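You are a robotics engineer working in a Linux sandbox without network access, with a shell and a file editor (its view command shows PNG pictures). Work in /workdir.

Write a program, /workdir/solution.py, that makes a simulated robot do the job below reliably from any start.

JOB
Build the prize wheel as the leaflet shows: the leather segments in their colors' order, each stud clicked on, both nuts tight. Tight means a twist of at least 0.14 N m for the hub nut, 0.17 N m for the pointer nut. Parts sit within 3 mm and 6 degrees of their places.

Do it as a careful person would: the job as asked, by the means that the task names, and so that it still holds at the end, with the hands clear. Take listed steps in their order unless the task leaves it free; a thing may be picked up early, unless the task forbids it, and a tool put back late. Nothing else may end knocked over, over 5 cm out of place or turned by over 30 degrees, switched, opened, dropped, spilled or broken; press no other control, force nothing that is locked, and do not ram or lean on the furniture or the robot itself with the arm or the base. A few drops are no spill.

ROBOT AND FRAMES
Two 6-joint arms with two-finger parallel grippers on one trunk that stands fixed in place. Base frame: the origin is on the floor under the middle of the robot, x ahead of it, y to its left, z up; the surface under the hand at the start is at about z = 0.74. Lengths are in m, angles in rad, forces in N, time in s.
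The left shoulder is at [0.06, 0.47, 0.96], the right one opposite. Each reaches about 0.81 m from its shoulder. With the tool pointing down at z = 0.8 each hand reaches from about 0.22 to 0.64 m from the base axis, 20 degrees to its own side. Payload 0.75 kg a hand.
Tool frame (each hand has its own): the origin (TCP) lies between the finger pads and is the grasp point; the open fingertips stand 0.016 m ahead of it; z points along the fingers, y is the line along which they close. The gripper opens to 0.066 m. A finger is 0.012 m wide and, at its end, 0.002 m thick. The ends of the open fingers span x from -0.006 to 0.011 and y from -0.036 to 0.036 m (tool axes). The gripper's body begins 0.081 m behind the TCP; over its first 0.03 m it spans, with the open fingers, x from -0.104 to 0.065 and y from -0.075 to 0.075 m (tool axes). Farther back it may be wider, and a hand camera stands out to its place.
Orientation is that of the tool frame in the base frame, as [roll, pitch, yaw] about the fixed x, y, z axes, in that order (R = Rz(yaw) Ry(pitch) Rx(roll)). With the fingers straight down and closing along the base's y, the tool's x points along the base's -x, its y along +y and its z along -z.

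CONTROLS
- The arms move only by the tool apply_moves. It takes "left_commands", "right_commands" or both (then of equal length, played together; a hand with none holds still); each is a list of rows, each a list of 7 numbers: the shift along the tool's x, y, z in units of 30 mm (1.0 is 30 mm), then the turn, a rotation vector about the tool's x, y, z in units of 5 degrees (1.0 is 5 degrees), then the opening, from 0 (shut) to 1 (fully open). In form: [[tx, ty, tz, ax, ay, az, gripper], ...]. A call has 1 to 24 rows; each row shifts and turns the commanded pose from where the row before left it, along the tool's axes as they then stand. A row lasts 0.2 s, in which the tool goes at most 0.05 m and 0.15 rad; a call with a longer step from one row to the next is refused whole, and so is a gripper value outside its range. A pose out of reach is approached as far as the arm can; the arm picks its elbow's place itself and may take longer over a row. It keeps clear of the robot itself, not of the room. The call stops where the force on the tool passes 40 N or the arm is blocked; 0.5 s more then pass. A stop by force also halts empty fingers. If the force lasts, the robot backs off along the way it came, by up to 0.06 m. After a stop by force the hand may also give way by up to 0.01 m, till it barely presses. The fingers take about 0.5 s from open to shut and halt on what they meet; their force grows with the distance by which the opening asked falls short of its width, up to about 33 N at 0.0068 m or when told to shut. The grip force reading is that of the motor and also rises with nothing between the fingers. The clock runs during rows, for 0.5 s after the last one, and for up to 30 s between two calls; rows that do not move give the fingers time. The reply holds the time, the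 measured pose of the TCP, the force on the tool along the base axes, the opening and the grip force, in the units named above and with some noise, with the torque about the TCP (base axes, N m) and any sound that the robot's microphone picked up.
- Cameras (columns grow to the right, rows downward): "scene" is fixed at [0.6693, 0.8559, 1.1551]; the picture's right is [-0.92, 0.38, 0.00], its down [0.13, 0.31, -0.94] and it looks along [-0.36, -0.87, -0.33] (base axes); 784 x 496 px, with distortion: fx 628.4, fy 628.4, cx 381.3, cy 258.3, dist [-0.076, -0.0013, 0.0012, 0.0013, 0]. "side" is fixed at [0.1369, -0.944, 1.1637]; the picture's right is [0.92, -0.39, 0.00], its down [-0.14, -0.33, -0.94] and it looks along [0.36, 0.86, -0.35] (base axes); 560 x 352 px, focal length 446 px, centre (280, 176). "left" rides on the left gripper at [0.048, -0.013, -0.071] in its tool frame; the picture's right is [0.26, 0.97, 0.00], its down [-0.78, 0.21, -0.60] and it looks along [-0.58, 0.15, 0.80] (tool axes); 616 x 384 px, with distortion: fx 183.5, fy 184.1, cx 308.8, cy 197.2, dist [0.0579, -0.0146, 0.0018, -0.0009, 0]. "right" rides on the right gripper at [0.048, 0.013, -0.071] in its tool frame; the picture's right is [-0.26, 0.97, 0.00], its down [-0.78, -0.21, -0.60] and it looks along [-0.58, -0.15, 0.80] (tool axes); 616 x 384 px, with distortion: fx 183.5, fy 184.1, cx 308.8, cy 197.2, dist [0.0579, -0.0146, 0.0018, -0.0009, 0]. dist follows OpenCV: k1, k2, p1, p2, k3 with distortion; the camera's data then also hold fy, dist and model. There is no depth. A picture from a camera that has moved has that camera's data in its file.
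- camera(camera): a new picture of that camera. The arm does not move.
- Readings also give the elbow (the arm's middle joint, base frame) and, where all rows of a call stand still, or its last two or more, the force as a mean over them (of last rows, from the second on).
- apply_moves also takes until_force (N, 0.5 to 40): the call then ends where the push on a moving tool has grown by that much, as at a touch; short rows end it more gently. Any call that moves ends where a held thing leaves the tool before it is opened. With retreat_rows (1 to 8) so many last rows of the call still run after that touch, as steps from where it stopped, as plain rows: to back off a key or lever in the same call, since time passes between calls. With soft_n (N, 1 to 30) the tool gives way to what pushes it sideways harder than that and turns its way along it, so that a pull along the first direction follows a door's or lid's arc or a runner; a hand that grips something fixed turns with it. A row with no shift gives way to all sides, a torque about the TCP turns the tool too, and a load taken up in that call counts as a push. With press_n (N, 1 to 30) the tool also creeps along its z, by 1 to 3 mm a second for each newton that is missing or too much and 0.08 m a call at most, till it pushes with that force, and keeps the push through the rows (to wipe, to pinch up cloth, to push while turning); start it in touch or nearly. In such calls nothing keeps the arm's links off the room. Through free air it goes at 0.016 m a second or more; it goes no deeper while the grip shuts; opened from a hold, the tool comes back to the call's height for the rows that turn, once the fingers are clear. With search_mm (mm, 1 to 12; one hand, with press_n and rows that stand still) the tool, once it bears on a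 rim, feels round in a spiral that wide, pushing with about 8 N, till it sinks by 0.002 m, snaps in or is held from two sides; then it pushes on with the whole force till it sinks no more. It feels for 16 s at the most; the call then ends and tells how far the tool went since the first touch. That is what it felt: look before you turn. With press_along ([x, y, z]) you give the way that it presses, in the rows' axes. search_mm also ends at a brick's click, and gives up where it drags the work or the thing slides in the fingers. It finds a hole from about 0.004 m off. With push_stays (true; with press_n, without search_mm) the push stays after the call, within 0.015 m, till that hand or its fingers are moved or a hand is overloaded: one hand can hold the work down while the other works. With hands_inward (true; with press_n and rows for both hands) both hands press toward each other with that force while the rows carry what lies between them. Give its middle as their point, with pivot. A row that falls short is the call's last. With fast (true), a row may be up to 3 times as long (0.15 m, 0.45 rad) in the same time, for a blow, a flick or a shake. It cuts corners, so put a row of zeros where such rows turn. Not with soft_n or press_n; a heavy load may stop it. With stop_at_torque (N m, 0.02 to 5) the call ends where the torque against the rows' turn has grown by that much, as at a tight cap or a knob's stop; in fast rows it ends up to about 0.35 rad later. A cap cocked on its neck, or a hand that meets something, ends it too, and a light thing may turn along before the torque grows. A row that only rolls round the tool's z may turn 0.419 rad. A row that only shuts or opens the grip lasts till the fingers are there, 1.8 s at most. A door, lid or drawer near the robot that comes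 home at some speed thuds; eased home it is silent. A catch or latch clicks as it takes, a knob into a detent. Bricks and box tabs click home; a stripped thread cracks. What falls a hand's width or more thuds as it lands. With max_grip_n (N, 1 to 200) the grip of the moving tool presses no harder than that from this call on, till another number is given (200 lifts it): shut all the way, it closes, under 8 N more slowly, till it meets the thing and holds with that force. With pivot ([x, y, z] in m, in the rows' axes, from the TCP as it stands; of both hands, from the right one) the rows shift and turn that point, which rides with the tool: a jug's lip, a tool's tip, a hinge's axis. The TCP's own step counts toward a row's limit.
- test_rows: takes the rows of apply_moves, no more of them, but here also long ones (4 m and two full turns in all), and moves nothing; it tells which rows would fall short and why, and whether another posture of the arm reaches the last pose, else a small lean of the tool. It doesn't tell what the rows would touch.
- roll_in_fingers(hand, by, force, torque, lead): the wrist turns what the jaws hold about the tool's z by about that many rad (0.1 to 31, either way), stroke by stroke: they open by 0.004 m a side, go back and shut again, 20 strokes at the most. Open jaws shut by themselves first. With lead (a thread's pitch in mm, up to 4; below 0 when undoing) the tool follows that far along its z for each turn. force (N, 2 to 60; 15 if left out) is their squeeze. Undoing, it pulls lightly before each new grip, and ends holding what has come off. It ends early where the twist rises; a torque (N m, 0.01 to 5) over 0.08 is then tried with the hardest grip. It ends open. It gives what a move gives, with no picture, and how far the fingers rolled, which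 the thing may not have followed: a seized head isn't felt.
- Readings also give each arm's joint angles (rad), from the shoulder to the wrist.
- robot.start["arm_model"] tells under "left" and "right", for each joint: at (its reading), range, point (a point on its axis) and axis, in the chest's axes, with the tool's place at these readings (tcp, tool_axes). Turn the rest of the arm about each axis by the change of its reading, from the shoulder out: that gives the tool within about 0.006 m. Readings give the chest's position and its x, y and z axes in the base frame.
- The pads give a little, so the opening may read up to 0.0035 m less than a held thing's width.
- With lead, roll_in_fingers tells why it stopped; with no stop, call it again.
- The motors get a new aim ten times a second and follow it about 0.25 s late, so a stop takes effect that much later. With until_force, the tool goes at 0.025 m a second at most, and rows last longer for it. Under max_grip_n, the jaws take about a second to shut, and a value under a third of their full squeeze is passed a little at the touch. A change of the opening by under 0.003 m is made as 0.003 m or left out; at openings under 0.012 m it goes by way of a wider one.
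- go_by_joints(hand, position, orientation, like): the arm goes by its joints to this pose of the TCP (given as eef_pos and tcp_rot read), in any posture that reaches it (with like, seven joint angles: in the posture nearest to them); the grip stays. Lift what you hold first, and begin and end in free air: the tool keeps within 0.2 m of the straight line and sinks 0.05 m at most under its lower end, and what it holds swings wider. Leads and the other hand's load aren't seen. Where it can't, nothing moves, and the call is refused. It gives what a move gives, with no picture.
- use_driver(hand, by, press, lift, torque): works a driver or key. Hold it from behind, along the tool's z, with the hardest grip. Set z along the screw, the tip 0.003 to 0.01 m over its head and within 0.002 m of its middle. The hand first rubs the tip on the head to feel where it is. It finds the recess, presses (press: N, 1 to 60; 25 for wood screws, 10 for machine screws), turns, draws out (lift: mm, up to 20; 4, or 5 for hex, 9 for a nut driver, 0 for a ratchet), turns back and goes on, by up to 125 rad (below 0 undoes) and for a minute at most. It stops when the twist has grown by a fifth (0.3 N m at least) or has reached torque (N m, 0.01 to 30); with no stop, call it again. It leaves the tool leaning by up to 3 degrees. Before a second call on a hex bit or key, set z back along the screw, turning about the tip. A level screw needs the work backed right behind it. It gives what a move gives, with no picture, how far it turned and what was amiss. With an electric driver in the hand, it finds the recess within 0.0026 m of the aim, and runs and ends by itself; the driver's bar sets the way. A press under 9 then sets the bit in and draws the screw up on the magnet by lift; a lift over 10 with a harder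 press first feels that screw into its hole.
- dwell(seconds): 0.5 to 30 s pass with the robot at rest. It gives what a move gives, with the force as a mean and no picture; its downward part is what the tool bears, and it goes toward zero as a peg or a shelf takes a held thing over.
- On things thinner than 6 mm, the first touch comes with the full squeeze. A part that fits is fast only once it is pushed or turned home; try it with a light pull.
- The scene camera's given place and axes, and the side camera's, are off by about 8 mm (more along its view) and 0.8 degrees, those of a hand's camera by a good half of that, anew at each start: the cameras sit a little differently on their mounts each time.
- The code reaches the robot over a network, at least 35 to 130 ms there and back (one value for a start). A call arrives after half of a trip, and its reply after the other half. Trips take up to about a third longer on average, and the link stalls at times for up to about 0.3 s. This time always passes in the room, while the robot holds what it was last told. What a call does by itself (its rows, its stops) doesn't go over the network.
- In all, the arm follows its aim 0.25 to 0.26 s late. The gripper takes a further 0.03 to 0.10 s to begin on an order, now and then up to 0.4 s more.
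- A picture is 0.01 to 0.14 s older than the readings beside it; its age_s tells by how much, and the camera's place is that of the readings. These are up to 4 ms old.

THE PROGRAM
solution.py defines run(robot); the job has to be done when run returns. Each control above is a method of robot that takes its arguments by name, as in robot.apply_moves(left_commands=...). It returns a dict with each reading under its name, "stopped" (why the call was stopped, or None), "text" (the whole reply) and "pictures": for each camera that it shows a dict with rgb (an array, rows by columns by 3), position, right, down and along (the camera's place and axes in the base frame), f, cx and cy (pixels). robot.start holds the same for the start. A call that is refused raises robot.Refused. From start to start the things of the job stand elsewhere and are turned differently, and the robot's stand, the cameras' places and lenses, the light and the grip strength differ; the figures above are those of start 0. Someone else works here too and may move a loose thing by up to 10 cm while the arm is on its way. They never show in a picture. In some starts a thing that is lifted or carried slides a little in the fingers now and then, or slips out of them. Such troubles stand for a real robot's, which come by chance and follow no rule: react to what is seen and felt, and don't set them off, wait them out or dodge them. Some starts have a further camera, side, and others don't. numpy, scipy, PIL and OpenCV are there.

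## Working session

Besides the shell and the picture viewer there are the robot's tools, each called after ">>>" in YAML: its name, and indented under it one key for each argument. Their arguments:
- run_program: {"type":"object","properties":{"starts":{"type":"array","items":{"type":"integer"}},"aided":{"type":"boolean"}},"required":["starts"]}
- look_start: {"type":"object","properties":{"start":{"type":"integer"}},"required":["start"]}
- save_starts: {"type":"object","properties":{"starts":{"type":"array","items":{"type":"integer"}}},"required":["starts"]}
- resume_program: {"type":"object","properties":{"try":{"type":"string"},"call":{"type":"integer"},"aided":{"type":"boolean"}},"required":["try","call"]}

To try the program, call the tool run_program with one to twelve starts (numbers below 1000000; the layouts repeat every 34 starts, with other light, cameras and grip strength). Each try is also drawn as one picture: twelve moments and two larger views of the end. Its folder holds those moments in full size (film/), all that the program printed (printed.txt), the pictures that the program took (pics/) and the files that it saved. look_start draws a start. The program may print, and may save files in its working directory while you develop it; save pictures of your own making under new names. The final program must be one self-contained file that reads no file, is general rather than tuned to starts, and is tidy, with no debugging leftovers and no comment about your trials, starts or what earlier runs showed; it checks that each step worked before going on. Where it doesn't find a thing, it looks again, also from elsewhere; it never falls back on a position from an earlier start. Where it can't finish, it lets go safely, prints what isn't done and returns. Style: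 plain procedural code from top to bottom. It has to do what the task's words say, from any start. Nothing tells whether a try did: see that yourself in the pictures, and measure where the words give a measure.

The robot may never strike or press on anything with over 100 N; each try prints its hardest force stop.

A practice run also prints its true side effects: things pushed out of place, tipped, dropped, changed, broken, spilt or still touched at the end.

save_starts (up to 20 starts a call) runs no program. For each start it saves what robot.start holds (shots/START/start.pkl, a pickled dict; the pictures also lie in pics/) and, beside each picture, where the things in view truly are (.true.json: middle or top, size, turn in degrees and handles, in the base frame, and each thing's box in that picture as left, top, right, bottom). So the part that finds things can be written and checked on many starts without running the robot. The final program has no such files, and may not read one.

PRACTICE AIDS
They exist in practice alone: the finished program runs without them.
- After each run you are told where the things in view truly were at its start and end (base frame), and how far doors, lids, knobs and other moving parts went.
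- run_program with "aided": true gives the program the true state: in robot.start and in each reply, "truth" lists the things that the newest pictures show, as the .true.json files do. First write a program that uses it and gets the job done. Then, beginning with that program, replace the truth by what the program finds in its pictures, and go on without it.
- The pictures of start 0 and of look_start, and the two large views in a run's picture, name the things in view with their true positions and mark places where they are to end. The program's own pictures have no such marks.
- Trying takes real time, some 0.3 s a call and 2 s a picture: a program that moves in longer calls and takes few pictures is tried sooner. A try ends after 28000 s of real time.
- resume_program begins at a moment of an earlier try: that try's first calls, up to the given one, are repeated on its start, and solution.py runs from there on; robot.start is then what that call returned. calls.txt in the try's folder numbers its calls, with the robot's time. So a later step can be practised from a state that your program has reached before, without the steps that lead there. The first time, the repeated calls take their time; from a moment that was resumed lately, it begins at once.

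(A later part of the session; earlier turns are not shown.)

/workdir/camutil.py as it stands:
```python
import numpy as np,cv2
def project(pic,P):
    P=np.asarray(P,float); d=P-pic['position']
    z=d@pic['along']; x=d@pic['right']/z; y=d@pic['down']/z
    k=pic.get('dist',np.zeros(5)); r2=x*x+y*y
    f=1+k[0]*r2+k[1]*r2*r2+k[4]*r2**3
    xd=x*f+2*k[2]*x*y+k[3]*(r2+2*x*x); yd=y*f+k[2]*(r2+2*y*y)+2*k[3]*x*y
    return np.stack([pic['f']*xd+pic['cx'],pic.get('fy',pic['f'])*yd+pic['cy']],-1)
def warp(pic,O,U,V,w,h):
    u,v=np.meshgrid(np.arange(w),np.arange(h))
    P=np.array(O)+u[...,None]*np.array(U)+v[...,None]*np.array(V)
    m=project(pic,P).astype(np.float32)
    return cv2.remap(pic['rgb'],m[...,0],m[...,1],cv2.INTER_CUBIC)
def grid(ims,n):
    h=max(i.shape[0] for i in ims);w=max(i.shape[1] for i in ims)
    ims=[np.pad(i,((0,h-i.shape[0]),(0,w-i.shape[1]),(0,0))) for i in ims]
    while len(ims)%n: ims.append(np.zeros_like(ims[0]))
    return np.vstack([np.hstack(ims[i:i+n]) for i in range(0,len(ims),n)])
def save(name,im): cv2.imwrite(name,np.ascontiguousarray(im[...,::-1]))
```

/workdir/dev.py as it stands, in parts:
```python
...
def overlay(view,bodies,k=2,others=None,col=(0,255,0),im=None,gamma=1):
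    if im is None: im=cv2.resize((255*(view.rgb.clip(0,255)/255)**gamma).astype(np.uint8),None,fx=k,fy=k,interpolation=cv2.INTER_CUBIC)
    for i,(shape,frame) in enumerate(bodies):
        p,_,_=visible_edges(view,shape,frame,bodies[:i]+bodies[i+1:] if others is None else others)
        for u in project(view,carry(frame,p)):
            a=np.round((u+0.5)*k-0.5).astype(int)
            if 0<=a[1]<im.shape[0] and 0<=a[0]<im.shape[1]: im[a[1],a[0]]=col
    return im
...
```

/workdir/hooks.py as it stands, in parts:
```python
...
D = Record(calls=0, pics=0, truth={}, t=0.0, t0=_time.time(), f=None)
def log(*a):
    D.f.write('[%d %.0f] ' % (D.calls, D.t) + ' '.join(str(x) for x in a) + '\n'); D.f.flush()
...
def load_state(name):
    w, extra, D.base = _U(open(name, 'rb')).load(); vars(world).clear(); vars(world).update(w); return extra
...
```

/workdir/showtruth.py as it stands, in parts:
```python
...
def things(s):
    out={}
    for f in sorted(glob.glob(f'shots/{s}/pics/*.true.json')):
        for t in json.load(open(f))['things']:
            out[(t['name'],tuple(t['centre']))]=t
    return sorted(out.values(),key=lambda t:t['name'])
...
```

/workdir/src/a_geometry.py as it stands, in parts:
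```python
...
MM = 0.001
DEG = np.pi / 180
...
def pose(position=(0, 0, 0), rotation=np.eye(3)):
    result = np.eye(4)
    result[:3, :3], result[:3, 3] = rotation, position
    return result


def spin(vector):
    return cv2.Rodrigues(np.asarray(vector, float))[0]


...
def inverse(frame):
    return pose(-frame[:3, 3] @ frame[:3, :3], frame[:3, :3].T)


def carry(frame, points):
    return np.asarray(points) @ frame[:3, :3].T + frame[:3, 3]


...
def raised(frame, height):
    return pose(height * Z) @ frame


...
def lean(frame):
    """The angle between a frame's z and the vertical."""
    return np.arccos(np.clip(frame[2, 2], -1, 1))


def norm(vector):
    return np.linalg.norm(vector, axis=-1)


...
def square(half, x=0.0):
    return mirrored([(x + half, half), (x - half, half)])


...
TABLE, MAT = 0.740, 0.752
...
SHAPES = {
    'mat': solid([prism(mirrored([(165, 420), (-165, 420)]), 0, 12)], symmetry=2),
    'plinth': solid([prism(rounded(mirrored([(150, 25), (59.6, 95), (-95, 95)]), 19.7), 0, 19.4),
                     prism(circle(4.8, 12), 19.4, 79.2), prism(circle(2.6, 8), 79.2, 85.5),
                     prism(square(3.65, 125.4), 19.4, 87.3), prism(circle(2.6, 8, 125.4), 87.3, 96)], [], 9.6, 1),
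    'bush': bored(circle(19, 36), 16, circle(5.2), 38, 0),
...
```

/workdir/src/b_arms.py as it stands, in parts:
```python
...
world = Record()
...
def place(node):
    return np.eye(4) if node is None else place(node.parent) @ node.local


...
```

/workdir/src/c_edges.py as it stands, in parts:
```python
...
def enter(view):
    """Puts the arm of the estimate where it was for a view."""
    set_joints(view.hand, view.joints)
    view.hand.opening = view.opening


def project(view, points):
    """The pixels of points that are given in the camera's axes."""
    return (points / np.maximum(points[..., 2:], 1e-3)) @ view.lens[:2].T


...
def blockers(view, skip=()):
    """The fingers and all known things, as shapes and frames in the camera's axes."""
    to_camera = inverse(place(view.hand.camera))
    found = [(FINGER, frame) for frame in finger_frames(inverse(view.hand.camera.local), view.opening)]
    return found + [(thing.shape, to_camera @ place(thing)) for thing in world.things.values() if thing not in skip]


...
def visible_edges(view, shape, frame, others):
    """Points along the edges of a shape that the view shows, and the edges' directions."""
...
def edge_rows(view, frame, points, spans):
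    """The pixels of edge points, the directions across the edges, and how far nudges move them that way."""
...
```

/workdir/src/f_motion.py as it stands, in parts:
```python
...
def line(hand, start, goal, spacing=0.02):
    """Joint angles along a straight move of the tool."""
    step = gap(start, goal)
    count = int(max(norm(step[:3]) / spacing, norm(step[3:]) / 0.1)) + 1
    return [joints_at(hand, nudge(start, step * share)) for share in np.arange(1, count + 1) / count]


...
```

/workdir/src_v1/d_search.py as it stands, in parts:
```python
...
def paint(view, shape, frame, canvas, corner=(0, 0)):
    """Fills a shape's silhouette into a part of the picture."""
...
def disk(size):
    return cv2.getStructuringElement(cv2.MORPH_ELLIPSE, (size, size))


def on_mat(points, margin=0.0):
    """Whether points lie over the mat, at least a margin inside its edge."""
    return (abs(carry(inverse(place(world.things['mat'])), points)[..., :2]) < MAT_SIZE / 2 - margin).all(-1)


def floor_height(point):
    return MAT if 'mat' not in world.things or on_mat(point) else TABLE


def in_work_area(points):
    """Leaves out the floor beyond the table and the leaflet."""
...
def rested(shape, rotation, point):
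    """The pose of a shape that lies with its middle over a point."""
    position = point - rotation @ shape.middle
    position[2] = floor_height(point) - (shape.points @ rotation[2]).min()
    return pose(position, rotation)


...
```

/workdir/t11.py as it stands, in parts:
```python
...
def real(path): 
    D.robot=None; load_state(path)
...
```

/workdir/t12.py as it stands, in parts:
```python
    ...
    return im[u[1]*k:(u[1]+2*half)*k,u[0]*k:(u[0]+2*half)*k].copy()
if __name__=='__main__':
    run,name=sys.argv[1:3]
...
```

```bash
cd /workdir && cat >> dev.py <<'E'
RUNS25=[137,139,140,141,146,148,153,157,159,162,166,167]
def load25(s):
    D.robot=None
    views,low,close,studs,shift=load_state(f'/workdir/runs/025_start{s}/data.pkl')
    for v in views+low+[v for c in close for v in c[2]]: v.rgb=v.rgb.astype(np.float32)
    return views,low,close,studs,shift
def crop_at(v,point,k=3,half=24,bodies=(),gamma=0.8):
    enter(v);C=inverse(place(v.hand.camera));u=project(v,carry(C,point)).round().astype(int)
    im=overlay(v,[(s,C@F) for s,F in bodies],k,others=blockers(v,[t for t in world.things.values() if t.kind=='stud']),gamma=gamma)
    im=np.pad(im,((half*k,half*k),(half*k,half*k),(0,0)))
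    if not (0<=u[0]<616 and 0<=u[1]<384): return np.zeros((2*half*k,2*half*k,3),np.uint8)
    return im[u[1]*k:(u[1]+2*half)*k,u[0]*k:(u[0]+2*half)*k].copy()
E
cat > t16.py <<'E'
from dev import *
ims=[]
for s in RUNS25:
    views,low,close,studs,shift=load25(s)
    for t,p,vs in close:
        for v in vs: ims.append(crop_at(v,p,4,22))
        cv2.putText(ims[-3],'%d t%d'%(s,t['tilt']),(2,14),0,0.5,(255,255,255),1)
save('v/a.png',grid(ims,9))
E
python3 t16.py; grep -h grip runs/025_*/log.txt | awk '{print $4}' | tr '\n' ' '
```

```text
25.4 20.4 14.8 25.7 26.1 25.1 23.4 25.6 19.7 19.3 25.7 19.2 
```

View /workdir/v/a.png

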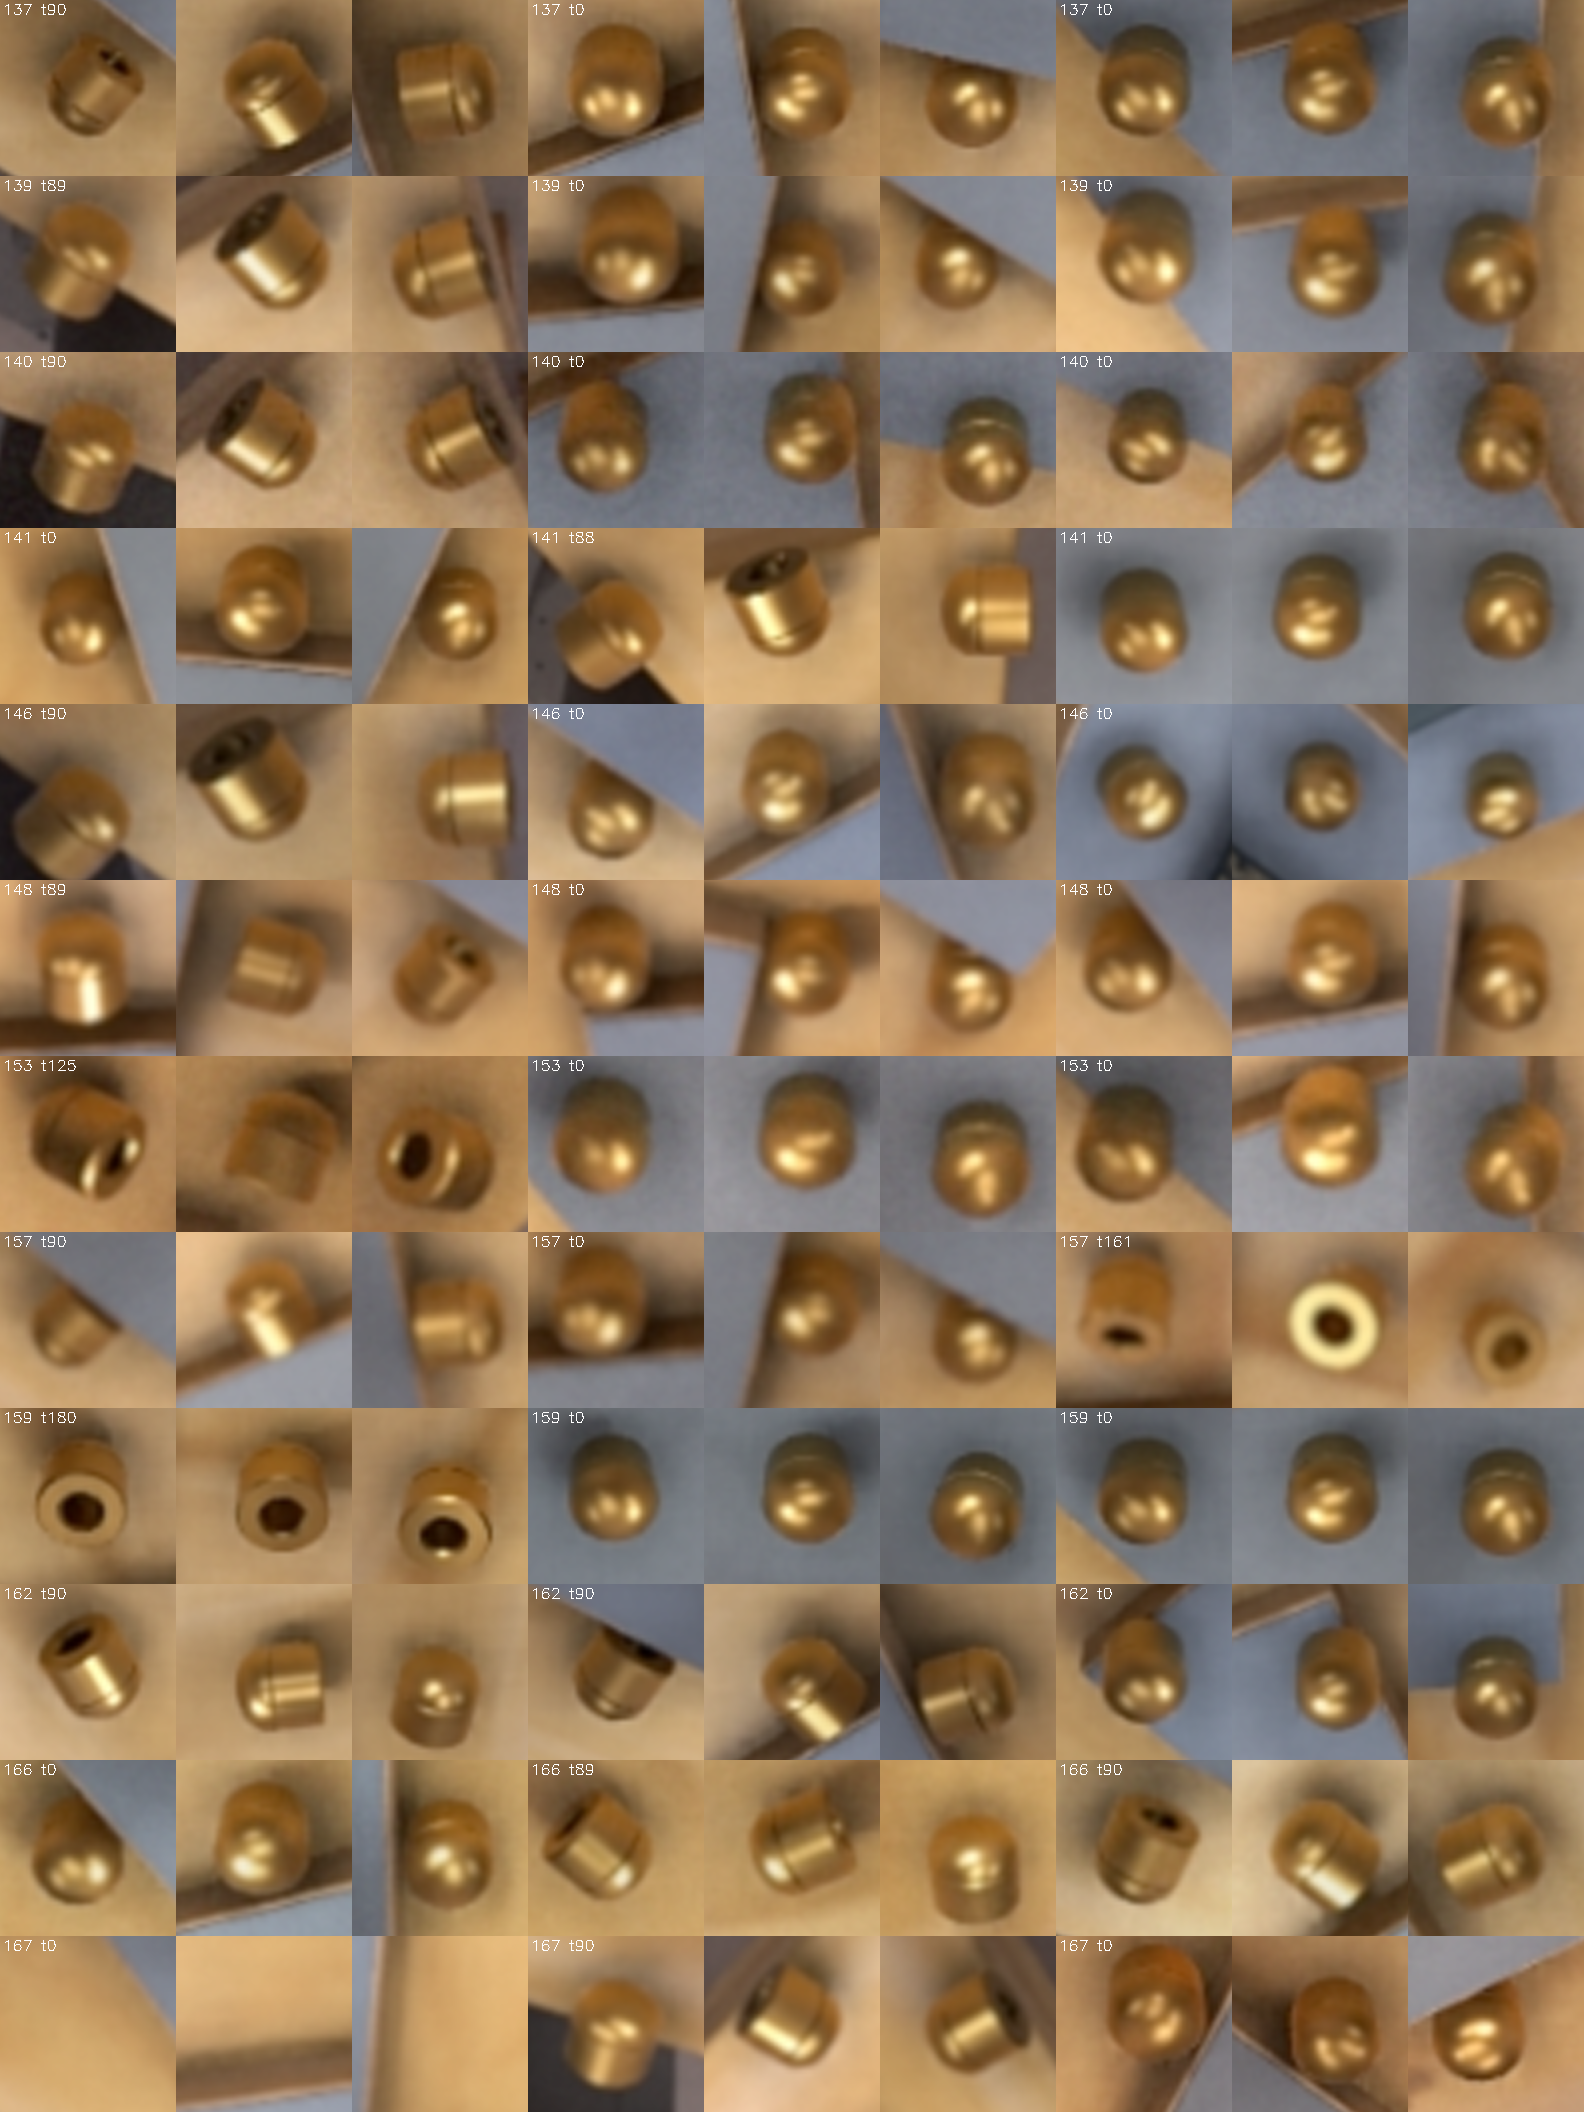

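```bash
cd /workdir && cat > t17.py <<'E'
from dev import *
def edge_field(rgb, faint):
    tones=np.log(rgb.clip(0)+16)
    slopes=cv2.Sobel(tones,cv2.CV_32F,1,0)/8+1j*cv2.Sobel(tones,cv2.CV_32F,0,1)/8
    return np.square(slopes).sum(2)/(np.square(abs(slopes)).sum(2)+faint**2)
def round_spots(views,radius,height,skip,faint=0.06,th=1.0,wid=1.3):
    grid=np.dstack(np.meshgrid(np.arange(0.2,0.78,MM),np.arange(-0.7,0.7,MM),[0],indexing='ij')).astype(np.float32)
    grid[...,2]=np.where(on_mat(grid,-1*MM),MAT,TABLE)+height
    r=int(radius+4);o=np.add.outer(1j*np.arange(-r,r+1),np.arange(-r,r+1))
    ring=np.exp(-0.5*np.square((abs(o)-radius)/wid));kernel=ring/ring.sum()*np.exp(2j*np.angle(o))
    total=np.zeros(grid.shape[:2]);weights=np.zeros(grid.shape[:2])
    on=on_mat(grid,-1*MM)
    for v in views:
        enter(v);C=place(v.hand.camera);taken=(~v.inside).astype(np.uint8)
        for b in blockers(v,skip+[world.things['mat']]): paint(v,*b,taken)
        free=(1-cv2.dilate(taken,disk(5))).astype(np.float32)
        R=th*(C[2,3]-MAT);win=np.s_[max(0,int((C[0,3]-R-0.2)/MM)):int((C[0,3]+R-0.2)/MM),max(0,int((C[1,3]-R+0.7)/MM)):int((C[1,3]+R+0.7)/MM)]
        for floor in (MAT,TABLE):
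            pts=grid[win].copy();pts[...,2]=floor+height
            seen=carry(inverse(C),pts);px=project(v,seen).astype(np.float32)
            ok=cv2.remap(free,px,None,cv2.INTER_NEAREST)*(seen[...,2]>0.02)
            f=edge_field(cv2.remap(v.rgb,px,None,cv2.INTER_CUBIC),faint)*ok
            s=cv2.filter2D(f.real.astype(np.float32),-1,kernel.real)+cv2.filter2D(f.imag.astype(np.float32),-1,kernel.imag)
            w=ok*(on[win]==(floor==MAT))*(1-np.square(norm(pts[...,:2]-C[:2,3])/R)).clip(0)
            total[win]+=w*cv2.dilate(s,disk(3));weights[win]+=w
    m=(total/(weights+0.4)*in_work_area(grid)).astype(np.float32)
    pk=(m==cv2.dilate(m,disk(2*int(radius)+5)))&(m>0.05)
    return sorted(zip(m[pk],grid[pk]),key=lambda x:-x[0]),m
if __name__=='__main__':
  import time
  ims=[]
  for s in RUNS25:
    views,low,close,studs,shift=load25(s)
    skip=[t for t in world.things.values() if t.kind=='stud']
    t0=time.time();c,m=round_spots(views+(low if len(sys.argv)>1 else []),8.3,7.5*MM,skip)
    lab=[np.array(t['centre'])+shift for t in studs]
    print(s,'%.1fs'%(time.time()-t0),' '.join('%.2f%s'%(a,'*' if min(norm((p-l)[:2]) for l in lab)<0.008 else ' ') for a,p in c[:10]))
    for a,p in c[:10]:
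        v=min(views+low,key=lambda v:(enter(v),norm(place(v.hand.camera)[:3,3]-p+[0.05,0,0]))[1]);ims.append(crop_at(v,p,3,20));cv2.putText(ims[-1],'%.2f'%a,(2,12),0,0.4,(255,255,255),1)
    ims+=[ims[-1]*0]*(10-len(c[:10]))
  save('v/a.png',grid(ims,10))
E
python3 t17.py
```

```text
137 4.6s 0.65  0.60  0.56* 0.47* 0.44* 0.40* 0.25  0.21  0.21  0.21 
139 1.9s 0.55* 0.54  0.48* 0.47* 0.44* 0.41  0.29  0.27  0.22  0.22 
140 1.8s 0.65  0.61  0.48* 0.47* 0.43* 0.40* 0.31  0.28  0.24  0.23 
141 1.9s 0.56* 0.54  0.48* 0.46  0.44* 0.43* 0.32  0.24  0.24  0.23 
146 2.1s 0.65* 0.63  0.62  0.45* 0.45* 0.41* 0.25  0.23  0.22  0.22 
148 1.8s 0.54* 0.52  0.49  0.43* 0.40* 0.38* 0.27  0.25  0.24  0.23 
153 1.7s 0.51  0.51* 0.46* 0.44* 0.44  0.36* 0.27  0.22  0.22  0.21 
157 1.9s 0.57  0.49  0.46* 0.39* 0.37* 0.29  0.25  0.23  0.22  0.21*
159 1.8s 0.63  0.55  0.54* 0.53* 0.52* 0.42* 0.28  0.23  0.21  0.20 
162 1.8s 0.66  0.65  0.52* 0.48* 0.47* 0.41* 0.27  0.22  0.21  0.20 
166 1.8s 0.64  0.53  0.48* 0.41* 0.39* 0.36* 0.25  0.24  0.23  0.23 
167 2.0s 0.61  0.56  0.50* 0.49* 0.48* 0.35* 0.26  0.25  0.21  0.20 
```

View /workdir/v/a.png

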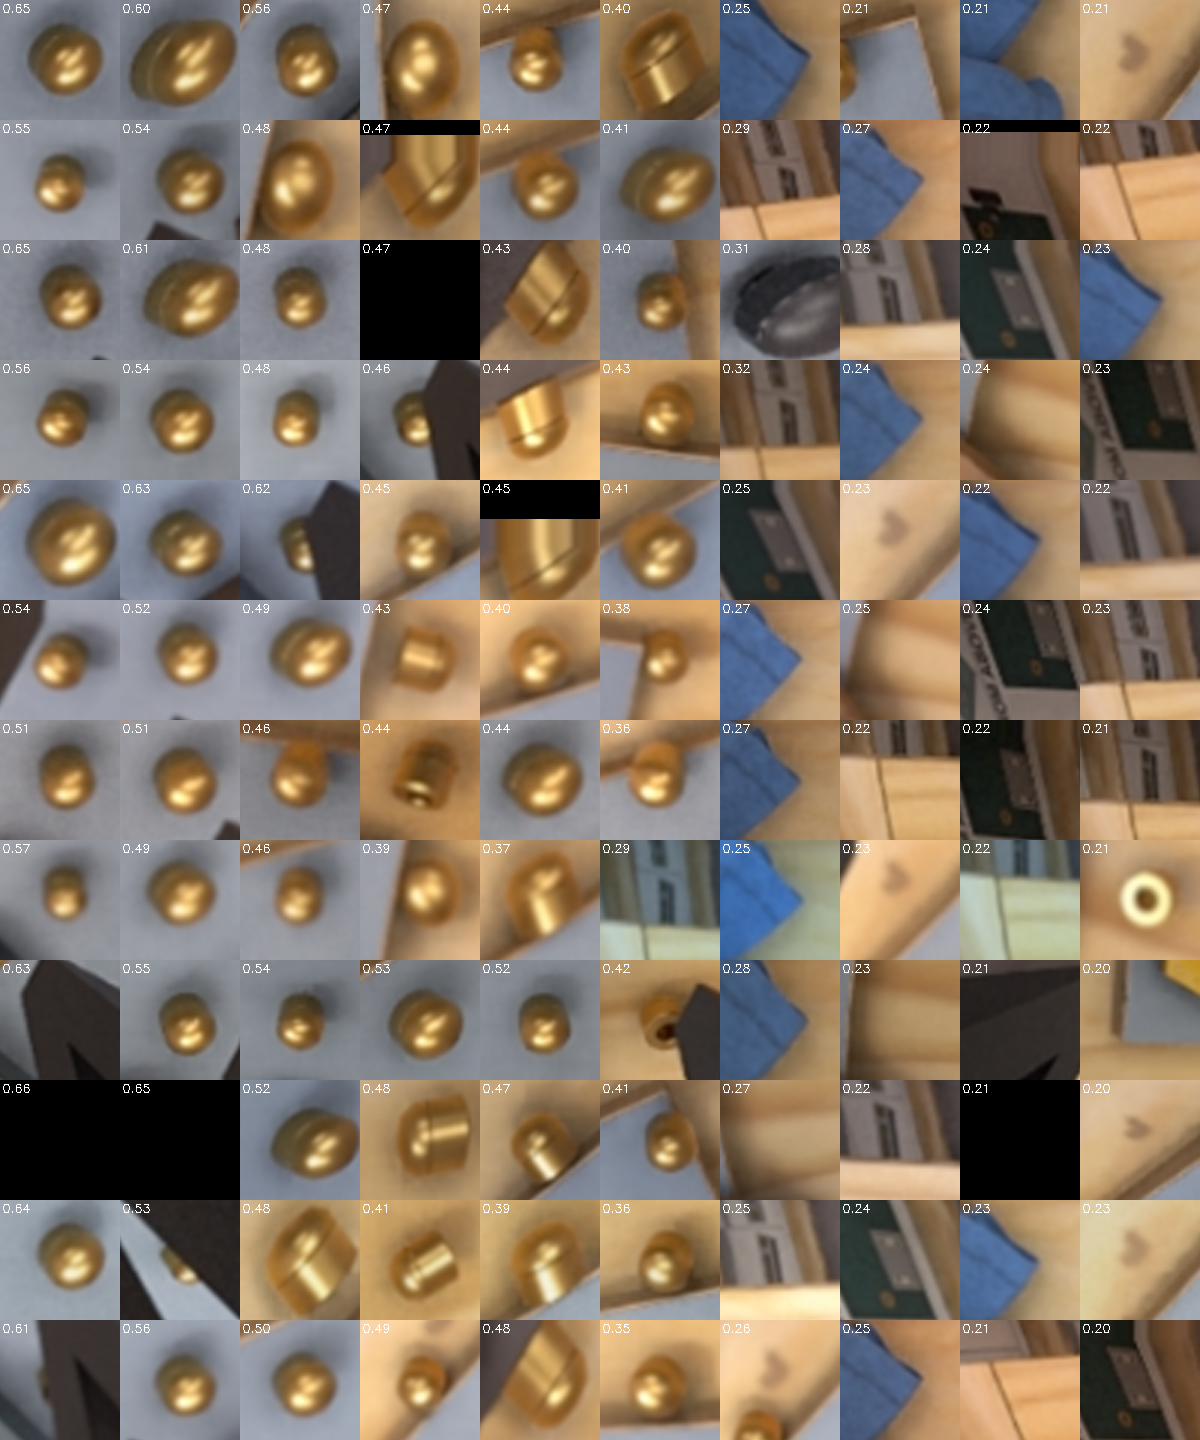

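```bash
cd /workdir && cat > t18.py <<'E'
from t17 import *
import t17
def area(points):
    o=points-place(world.things['mat'])[:3,3]
    return (o[...,0]>-0.215)&((o[...,0]<0.18)|(abs(o[...,1])>0.25))&(abs(o[...,1])<0.56)
t17.in_work_area=area
V=[dict(radius=8.3),dict(radius=8.3,faint=0.03),dict(radius=7.8,faint=0.03),dict(radius=7.8,faint=0.04,th=0.8),dict(radius=7.5,faint=0.04,wid=2),dict(radius=7.8,faint=0.02,wid=1.0)]
for s in RUNS25:
    views,low,close,studs,shift=load25(s);out=[]
    skip=[t for t in world.things.values() if t.kind=='stud'];lab=[np.array(t['centre'])+shift for t in studs]
    for k in V:
        c,m=round_spots(views,height=7.5*MM,skip=skip,**k)
        true=[a for i,(a,p) in enumerate(c) if i<5 or min(norm((p-l)[:2]) for l in lab)<0.008]
        if len(true)<6: true=[a for a,p in c[:6]]
        out.append('%.2f/%.2f'%(min(true[:6]),max(a for a,p in c if a not in true[:6])))
    print(s,*out)
E
python3 t18.py
```

```text
137 0.40/0.25 0.43/0.31 0.43/0.30 0.38/0.26 0.37/0.27 0.48/0.37
139 0.41/0.27 0.45/0.31 0.44/0.31 0.28/0.23 0.41/0.28 0.46/0.33
140 0.40/0.31 0.44/0.35 0.46/0.33 0.43/0.38 0.40/0.27 0.50/0.36
141 0.43/0.24 0.45/0.29 0.47/0.29 0.42/0.27 0.40/0.26 0.50/0.31
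146 0.41/0.23 0.44/0.28 0.43/0.29 0.37/0.27 0.39/0.25 0.46/0.32
148 0.38/0.27 0.42/0.33 0.43/0.32 0.38/0.29 0.38/0.28 0.46/0.35
153 0.36/0.27 0.39/0.32 0.42/0.33 0.34/0.29 0.36/0.28 0.44/0.36
157 0.21/0.25 0.33/0.29 0.35/0.29 0.29/0.27 0.29/0.26 0.41/0.33
159 0.42/0.28 0.47/0.33 0.48/0.32 0.45/0.30 0.44/0.29 0.51/0.38
162 0.41/0.27 0.43/0.35 0.44/0.35 0.36/0.31 0.38/0.30 0.48/0.37
166 0.36/0.25 0.38/0.31 0.41/0.29 0.37/0.26 0.35/0.24 0.44/0.34
167 0.35/0.26 0.38/0.31 0.40/0.31 0.38/0.28 0.35/0.26 0.45/0.33
```

```bash
cd /workdir && cat > t19.py <<'E'
from t17 import *
def all_stances(step=20):
    return [spin(yaw*Z)@spin(tilt*DEG*Y) for tilt in (0,30,60,90,110,130,155,180) for yaw in np.linspace(0,2*np.pi,max(1,round(360/step*np.sin(tilt*DEG))),endpoint=False)]
def match(views,shape,point,skip,faint=0.03,bias=0.15,reach=7):
    steps=np.arange(-reach,reach+1)*MM;shifts=np.dstack(np.meshgrid(steps,steps,[0]))
    floors={floor_height(point+0.012*spin(k*Z)[:,0]) for k in range(6)}
    frames=[]
    for rot in all_stances():
        for fl in floors:
            f=rested(shape,rot,point);frames.append(raised(f,fl-floor_height(point)))
    total=np.zeros((len(frames),)+shifts.shape[:2])
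    for v in views:
        enter(v);C=inverse(place(v.hand.camera));others=blockers(v,skip);field=edge_field(v.rgb,faint)*v.inside
        off=project(v,carry(C,point+shifts))-project(v,carry(C,point))
        for f,t in zip(frames,total):
            pts,spans,shown=visible_edges(v,shape,C@f,others)
            if len(pts)<10: continue
            px,across,_=edge_rows(v,C@f,pts,spans)
            u=np.clip((px+off[:,:,None]).round().astype(int),0,[615,383])
            s=((field[u[...,1],u[...,0]]*(across@[1,-1j])**2).real-bias).sum(2)*1.5/v.lens[0,0]*carry(C,point)[2]/(2*np.pi*7.8*MM)
            t+=cv2.dilate(s,disk(3))/len(views)
    best=total.reshape(len(frames),-1).max(1);out=[]
    for i in np.argsort(-best):
        out.append((best[i],pose(shifts.reshape(-1,3)[total[i].argmax()])@frames[i]))
    return out
if __name__=='__main__':
  import time
  ims=[]
  if len(sys.argv)>1: exec(sys.argv[1])
  for s in RUNS25:
    views,low,close,studs,shift=load25(s);sh=SHAPES['stud']
    skip=[t for t in world.things.values() if t.kind=='stud'];line=[]
    for t,p,vs in close:
        t0=time.time();r=match(vs,sh,p,skip);a,F=r[0];rival=next(x for x in r if x[1][:3,2]@F[:3,2]<0.6)
        line.append('t%3d: %3.0f %.2f (%3.0f %.2f) dz%3.0f'%(t['tilt'],lean(F)/DEG,a,lean(rival[1])/DEG,rival[0],(carry(F,sh.middle)[2]-p[2])*1e3))
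        for v in vs: ims.append(crop_at(v,p,4,22,[(sh,F)]))
    print(s,' | '.join(line),'%.1fs'%(time.time()-t0))
  save('v/a.png',grid(ims,9))
E
python3 t19.py; python3 t19.py "SHAPES['stud']=solid([lathed([(7,0),(7.4,0.5),(7.4,9.4)],20),lathed([(7.6,9.6),(7,12),(5.4,13.9),(2.9,15.1),(0.5,15.5)],20)],[level(circle(3.5,12),0)],15)"
```

```text
137 t 90:  90 0.75 ( 90 0.68) dz  0 | t  0:   0 0.63 ( 90 0.50) dz  1 | t  0:   0 0.77 (110 0.57) dz  1 1.7s
139 t 89:  90 0.90 (  0 0.61) dz  0 | t  0:   0 0.55 (110 0.47) dz  1 | t  0:   0 0.78 (110 0.72) dz  1 2.7s
140 t 90:  90 0.86 ( 90 0.59) dz  0 | t  0:   0 0.82 ( 90 0.71) dz  1 | t  0:   0 0.75 ( 90 0.62) dz  1 1.4s
141 t  0:   0 0.61 (110 0.59) dz  1 | t 88:  90 0.83 ( 90 0.62) dz  0 | t  0:   0 0.89 ( 90 0.80) dz  1 0.9s
146 t 90:  90 0.94 (110 0.69) dz  0 | t  0: 155 0.60 ( 30 0.51) dz  1 | t  0: 180 0.88 (  0 0.87) dz  1 1.4s
148 t 89:  90 0.82 ( 90 0.65) dz  0 | t  0:   0 0.61 (110 0.55) dz  1 | t  0:   0 0.70 (110 0.58) dz  1 3.0s
153 t125: 130 0.88 ( 60 0.67) dz  0 | t  0:   0 0.87 (110 0.75) dz  1 | t  0:   0 0.77 ( 90 0.65) dz  1 1.9s
157 t 90:  90 0.60 ( 90 0.48) dz  0 | t  0:  90 0.16 ( 60 0.11) dz 12 | t161: 155 0.95 (130 0.47) dz  0 1.8s
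159 t180: 180 1.05 (  0 0.59) dz  1 | t  0:   0 0.87 (155 0.80) dz  1 | t  0:   0 0.89 (110 0.85) dz  1 1.9s
162 t 90:  90 0.81 (155 0.79) dz  0 | t 90:  90 0.60 (155 0.60) dz  0 | t  0: 180 0.91 ( 90 0.81) dz  1 1.6s
166 t  0: 155 0.62 (  0 0.61) dz  1 | t 89:  90 0.82 (155 0.67) dz  0 | t 90:  90 0.77 ( 90 0.69) dz  0 0.9s
167 t  0:  60 0.03 (130 0.01) dz 15 | t 90:  90 0.95 ( 90 0.67) dz  0 | t  0:   0 0.61 (110 0.59) dz  1 1.6s
137 t 90:  90 0.80 (  0 0.79) dz  1 | t  0:   0 0.82 (130 0.74) dz  1 | t  0:   0 1.17 (130 0.88) dz  1 1.5s
139 t 89:  90 0.90 (155 0.80) dz  1 | t  0:  30 0.71 (155 0.67) dz  3 | t  0:   0 1.11 (110 0.86) dz  1 1.5s
140 t 90: 110 0.93 (110 0.86) dz  1 | t  0:   0 1.10 (180 0.89) dz  1 | t  0:   0 1.12 (110 0.81) dz  1 3.7s
141 t  0:   0 0.86 (110 0.72) dz  1 | t 88: 155 0.89 (110 0.84) dz  1 | t  0:   0 1.27 (180 1.07) dz  1 1.1s
146 t 90: 155 0.95 ( 30 0.83) dz  1 | t  0: 155 0.86 ( 30 0.77) dz  1 | t  0:   0 1.36 (180 1.33) dz  1 1.9s
148 t 89: 155 1.04 (110 0.94) dz  1 | t  0: 130 0.80 ( 30 0.77) dz  1 | t  0:   0 0.88 (110 0.78) dz  1 1.9s
153 t125: 130 1.07 (155 0.91) dz  0 | t  0:   0 1.32 (180 1.09) dz  1 | t  0:   0 1.07 (110 0.90) dz  1 1.7s
157 t 90: 155 0.76 ( 30 0.65) dz  1 | t  0:  90 0.27 ( 60 0.23) dz 13 | t161: 155 0.85 ( 30 0.76) dz -0 1.5s
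159 t180: 180 1.27 (  0 0.86) dz  1 | t  0:   0 1.33 (130 1.04) dz  1 | t  0:   0 1.31 (180 1.04) dz  1 1.3s
162 t 90: 155 1.18 (  0 0.97) dz  1 | t 90: 155 0.86 (110 0.80) dz  1 | t  0: 180 1.26 ( 30 1.00) dz  1 2.2s
166 t  0: 155 0.81 (  0 0.77) dz  1 | t 89: 180 0.98 (  0 0.95) dz  1 | t 90: 155 1.01 (130 0.89) dz  1 1.4s
167 t  0:  90 0.18 (130 0.10) dz  1 | t 90: 110 0.85 (180 0.80) dz  1 | t  0:   0 0.83 (110 0.67) dz  1 1.8s
```

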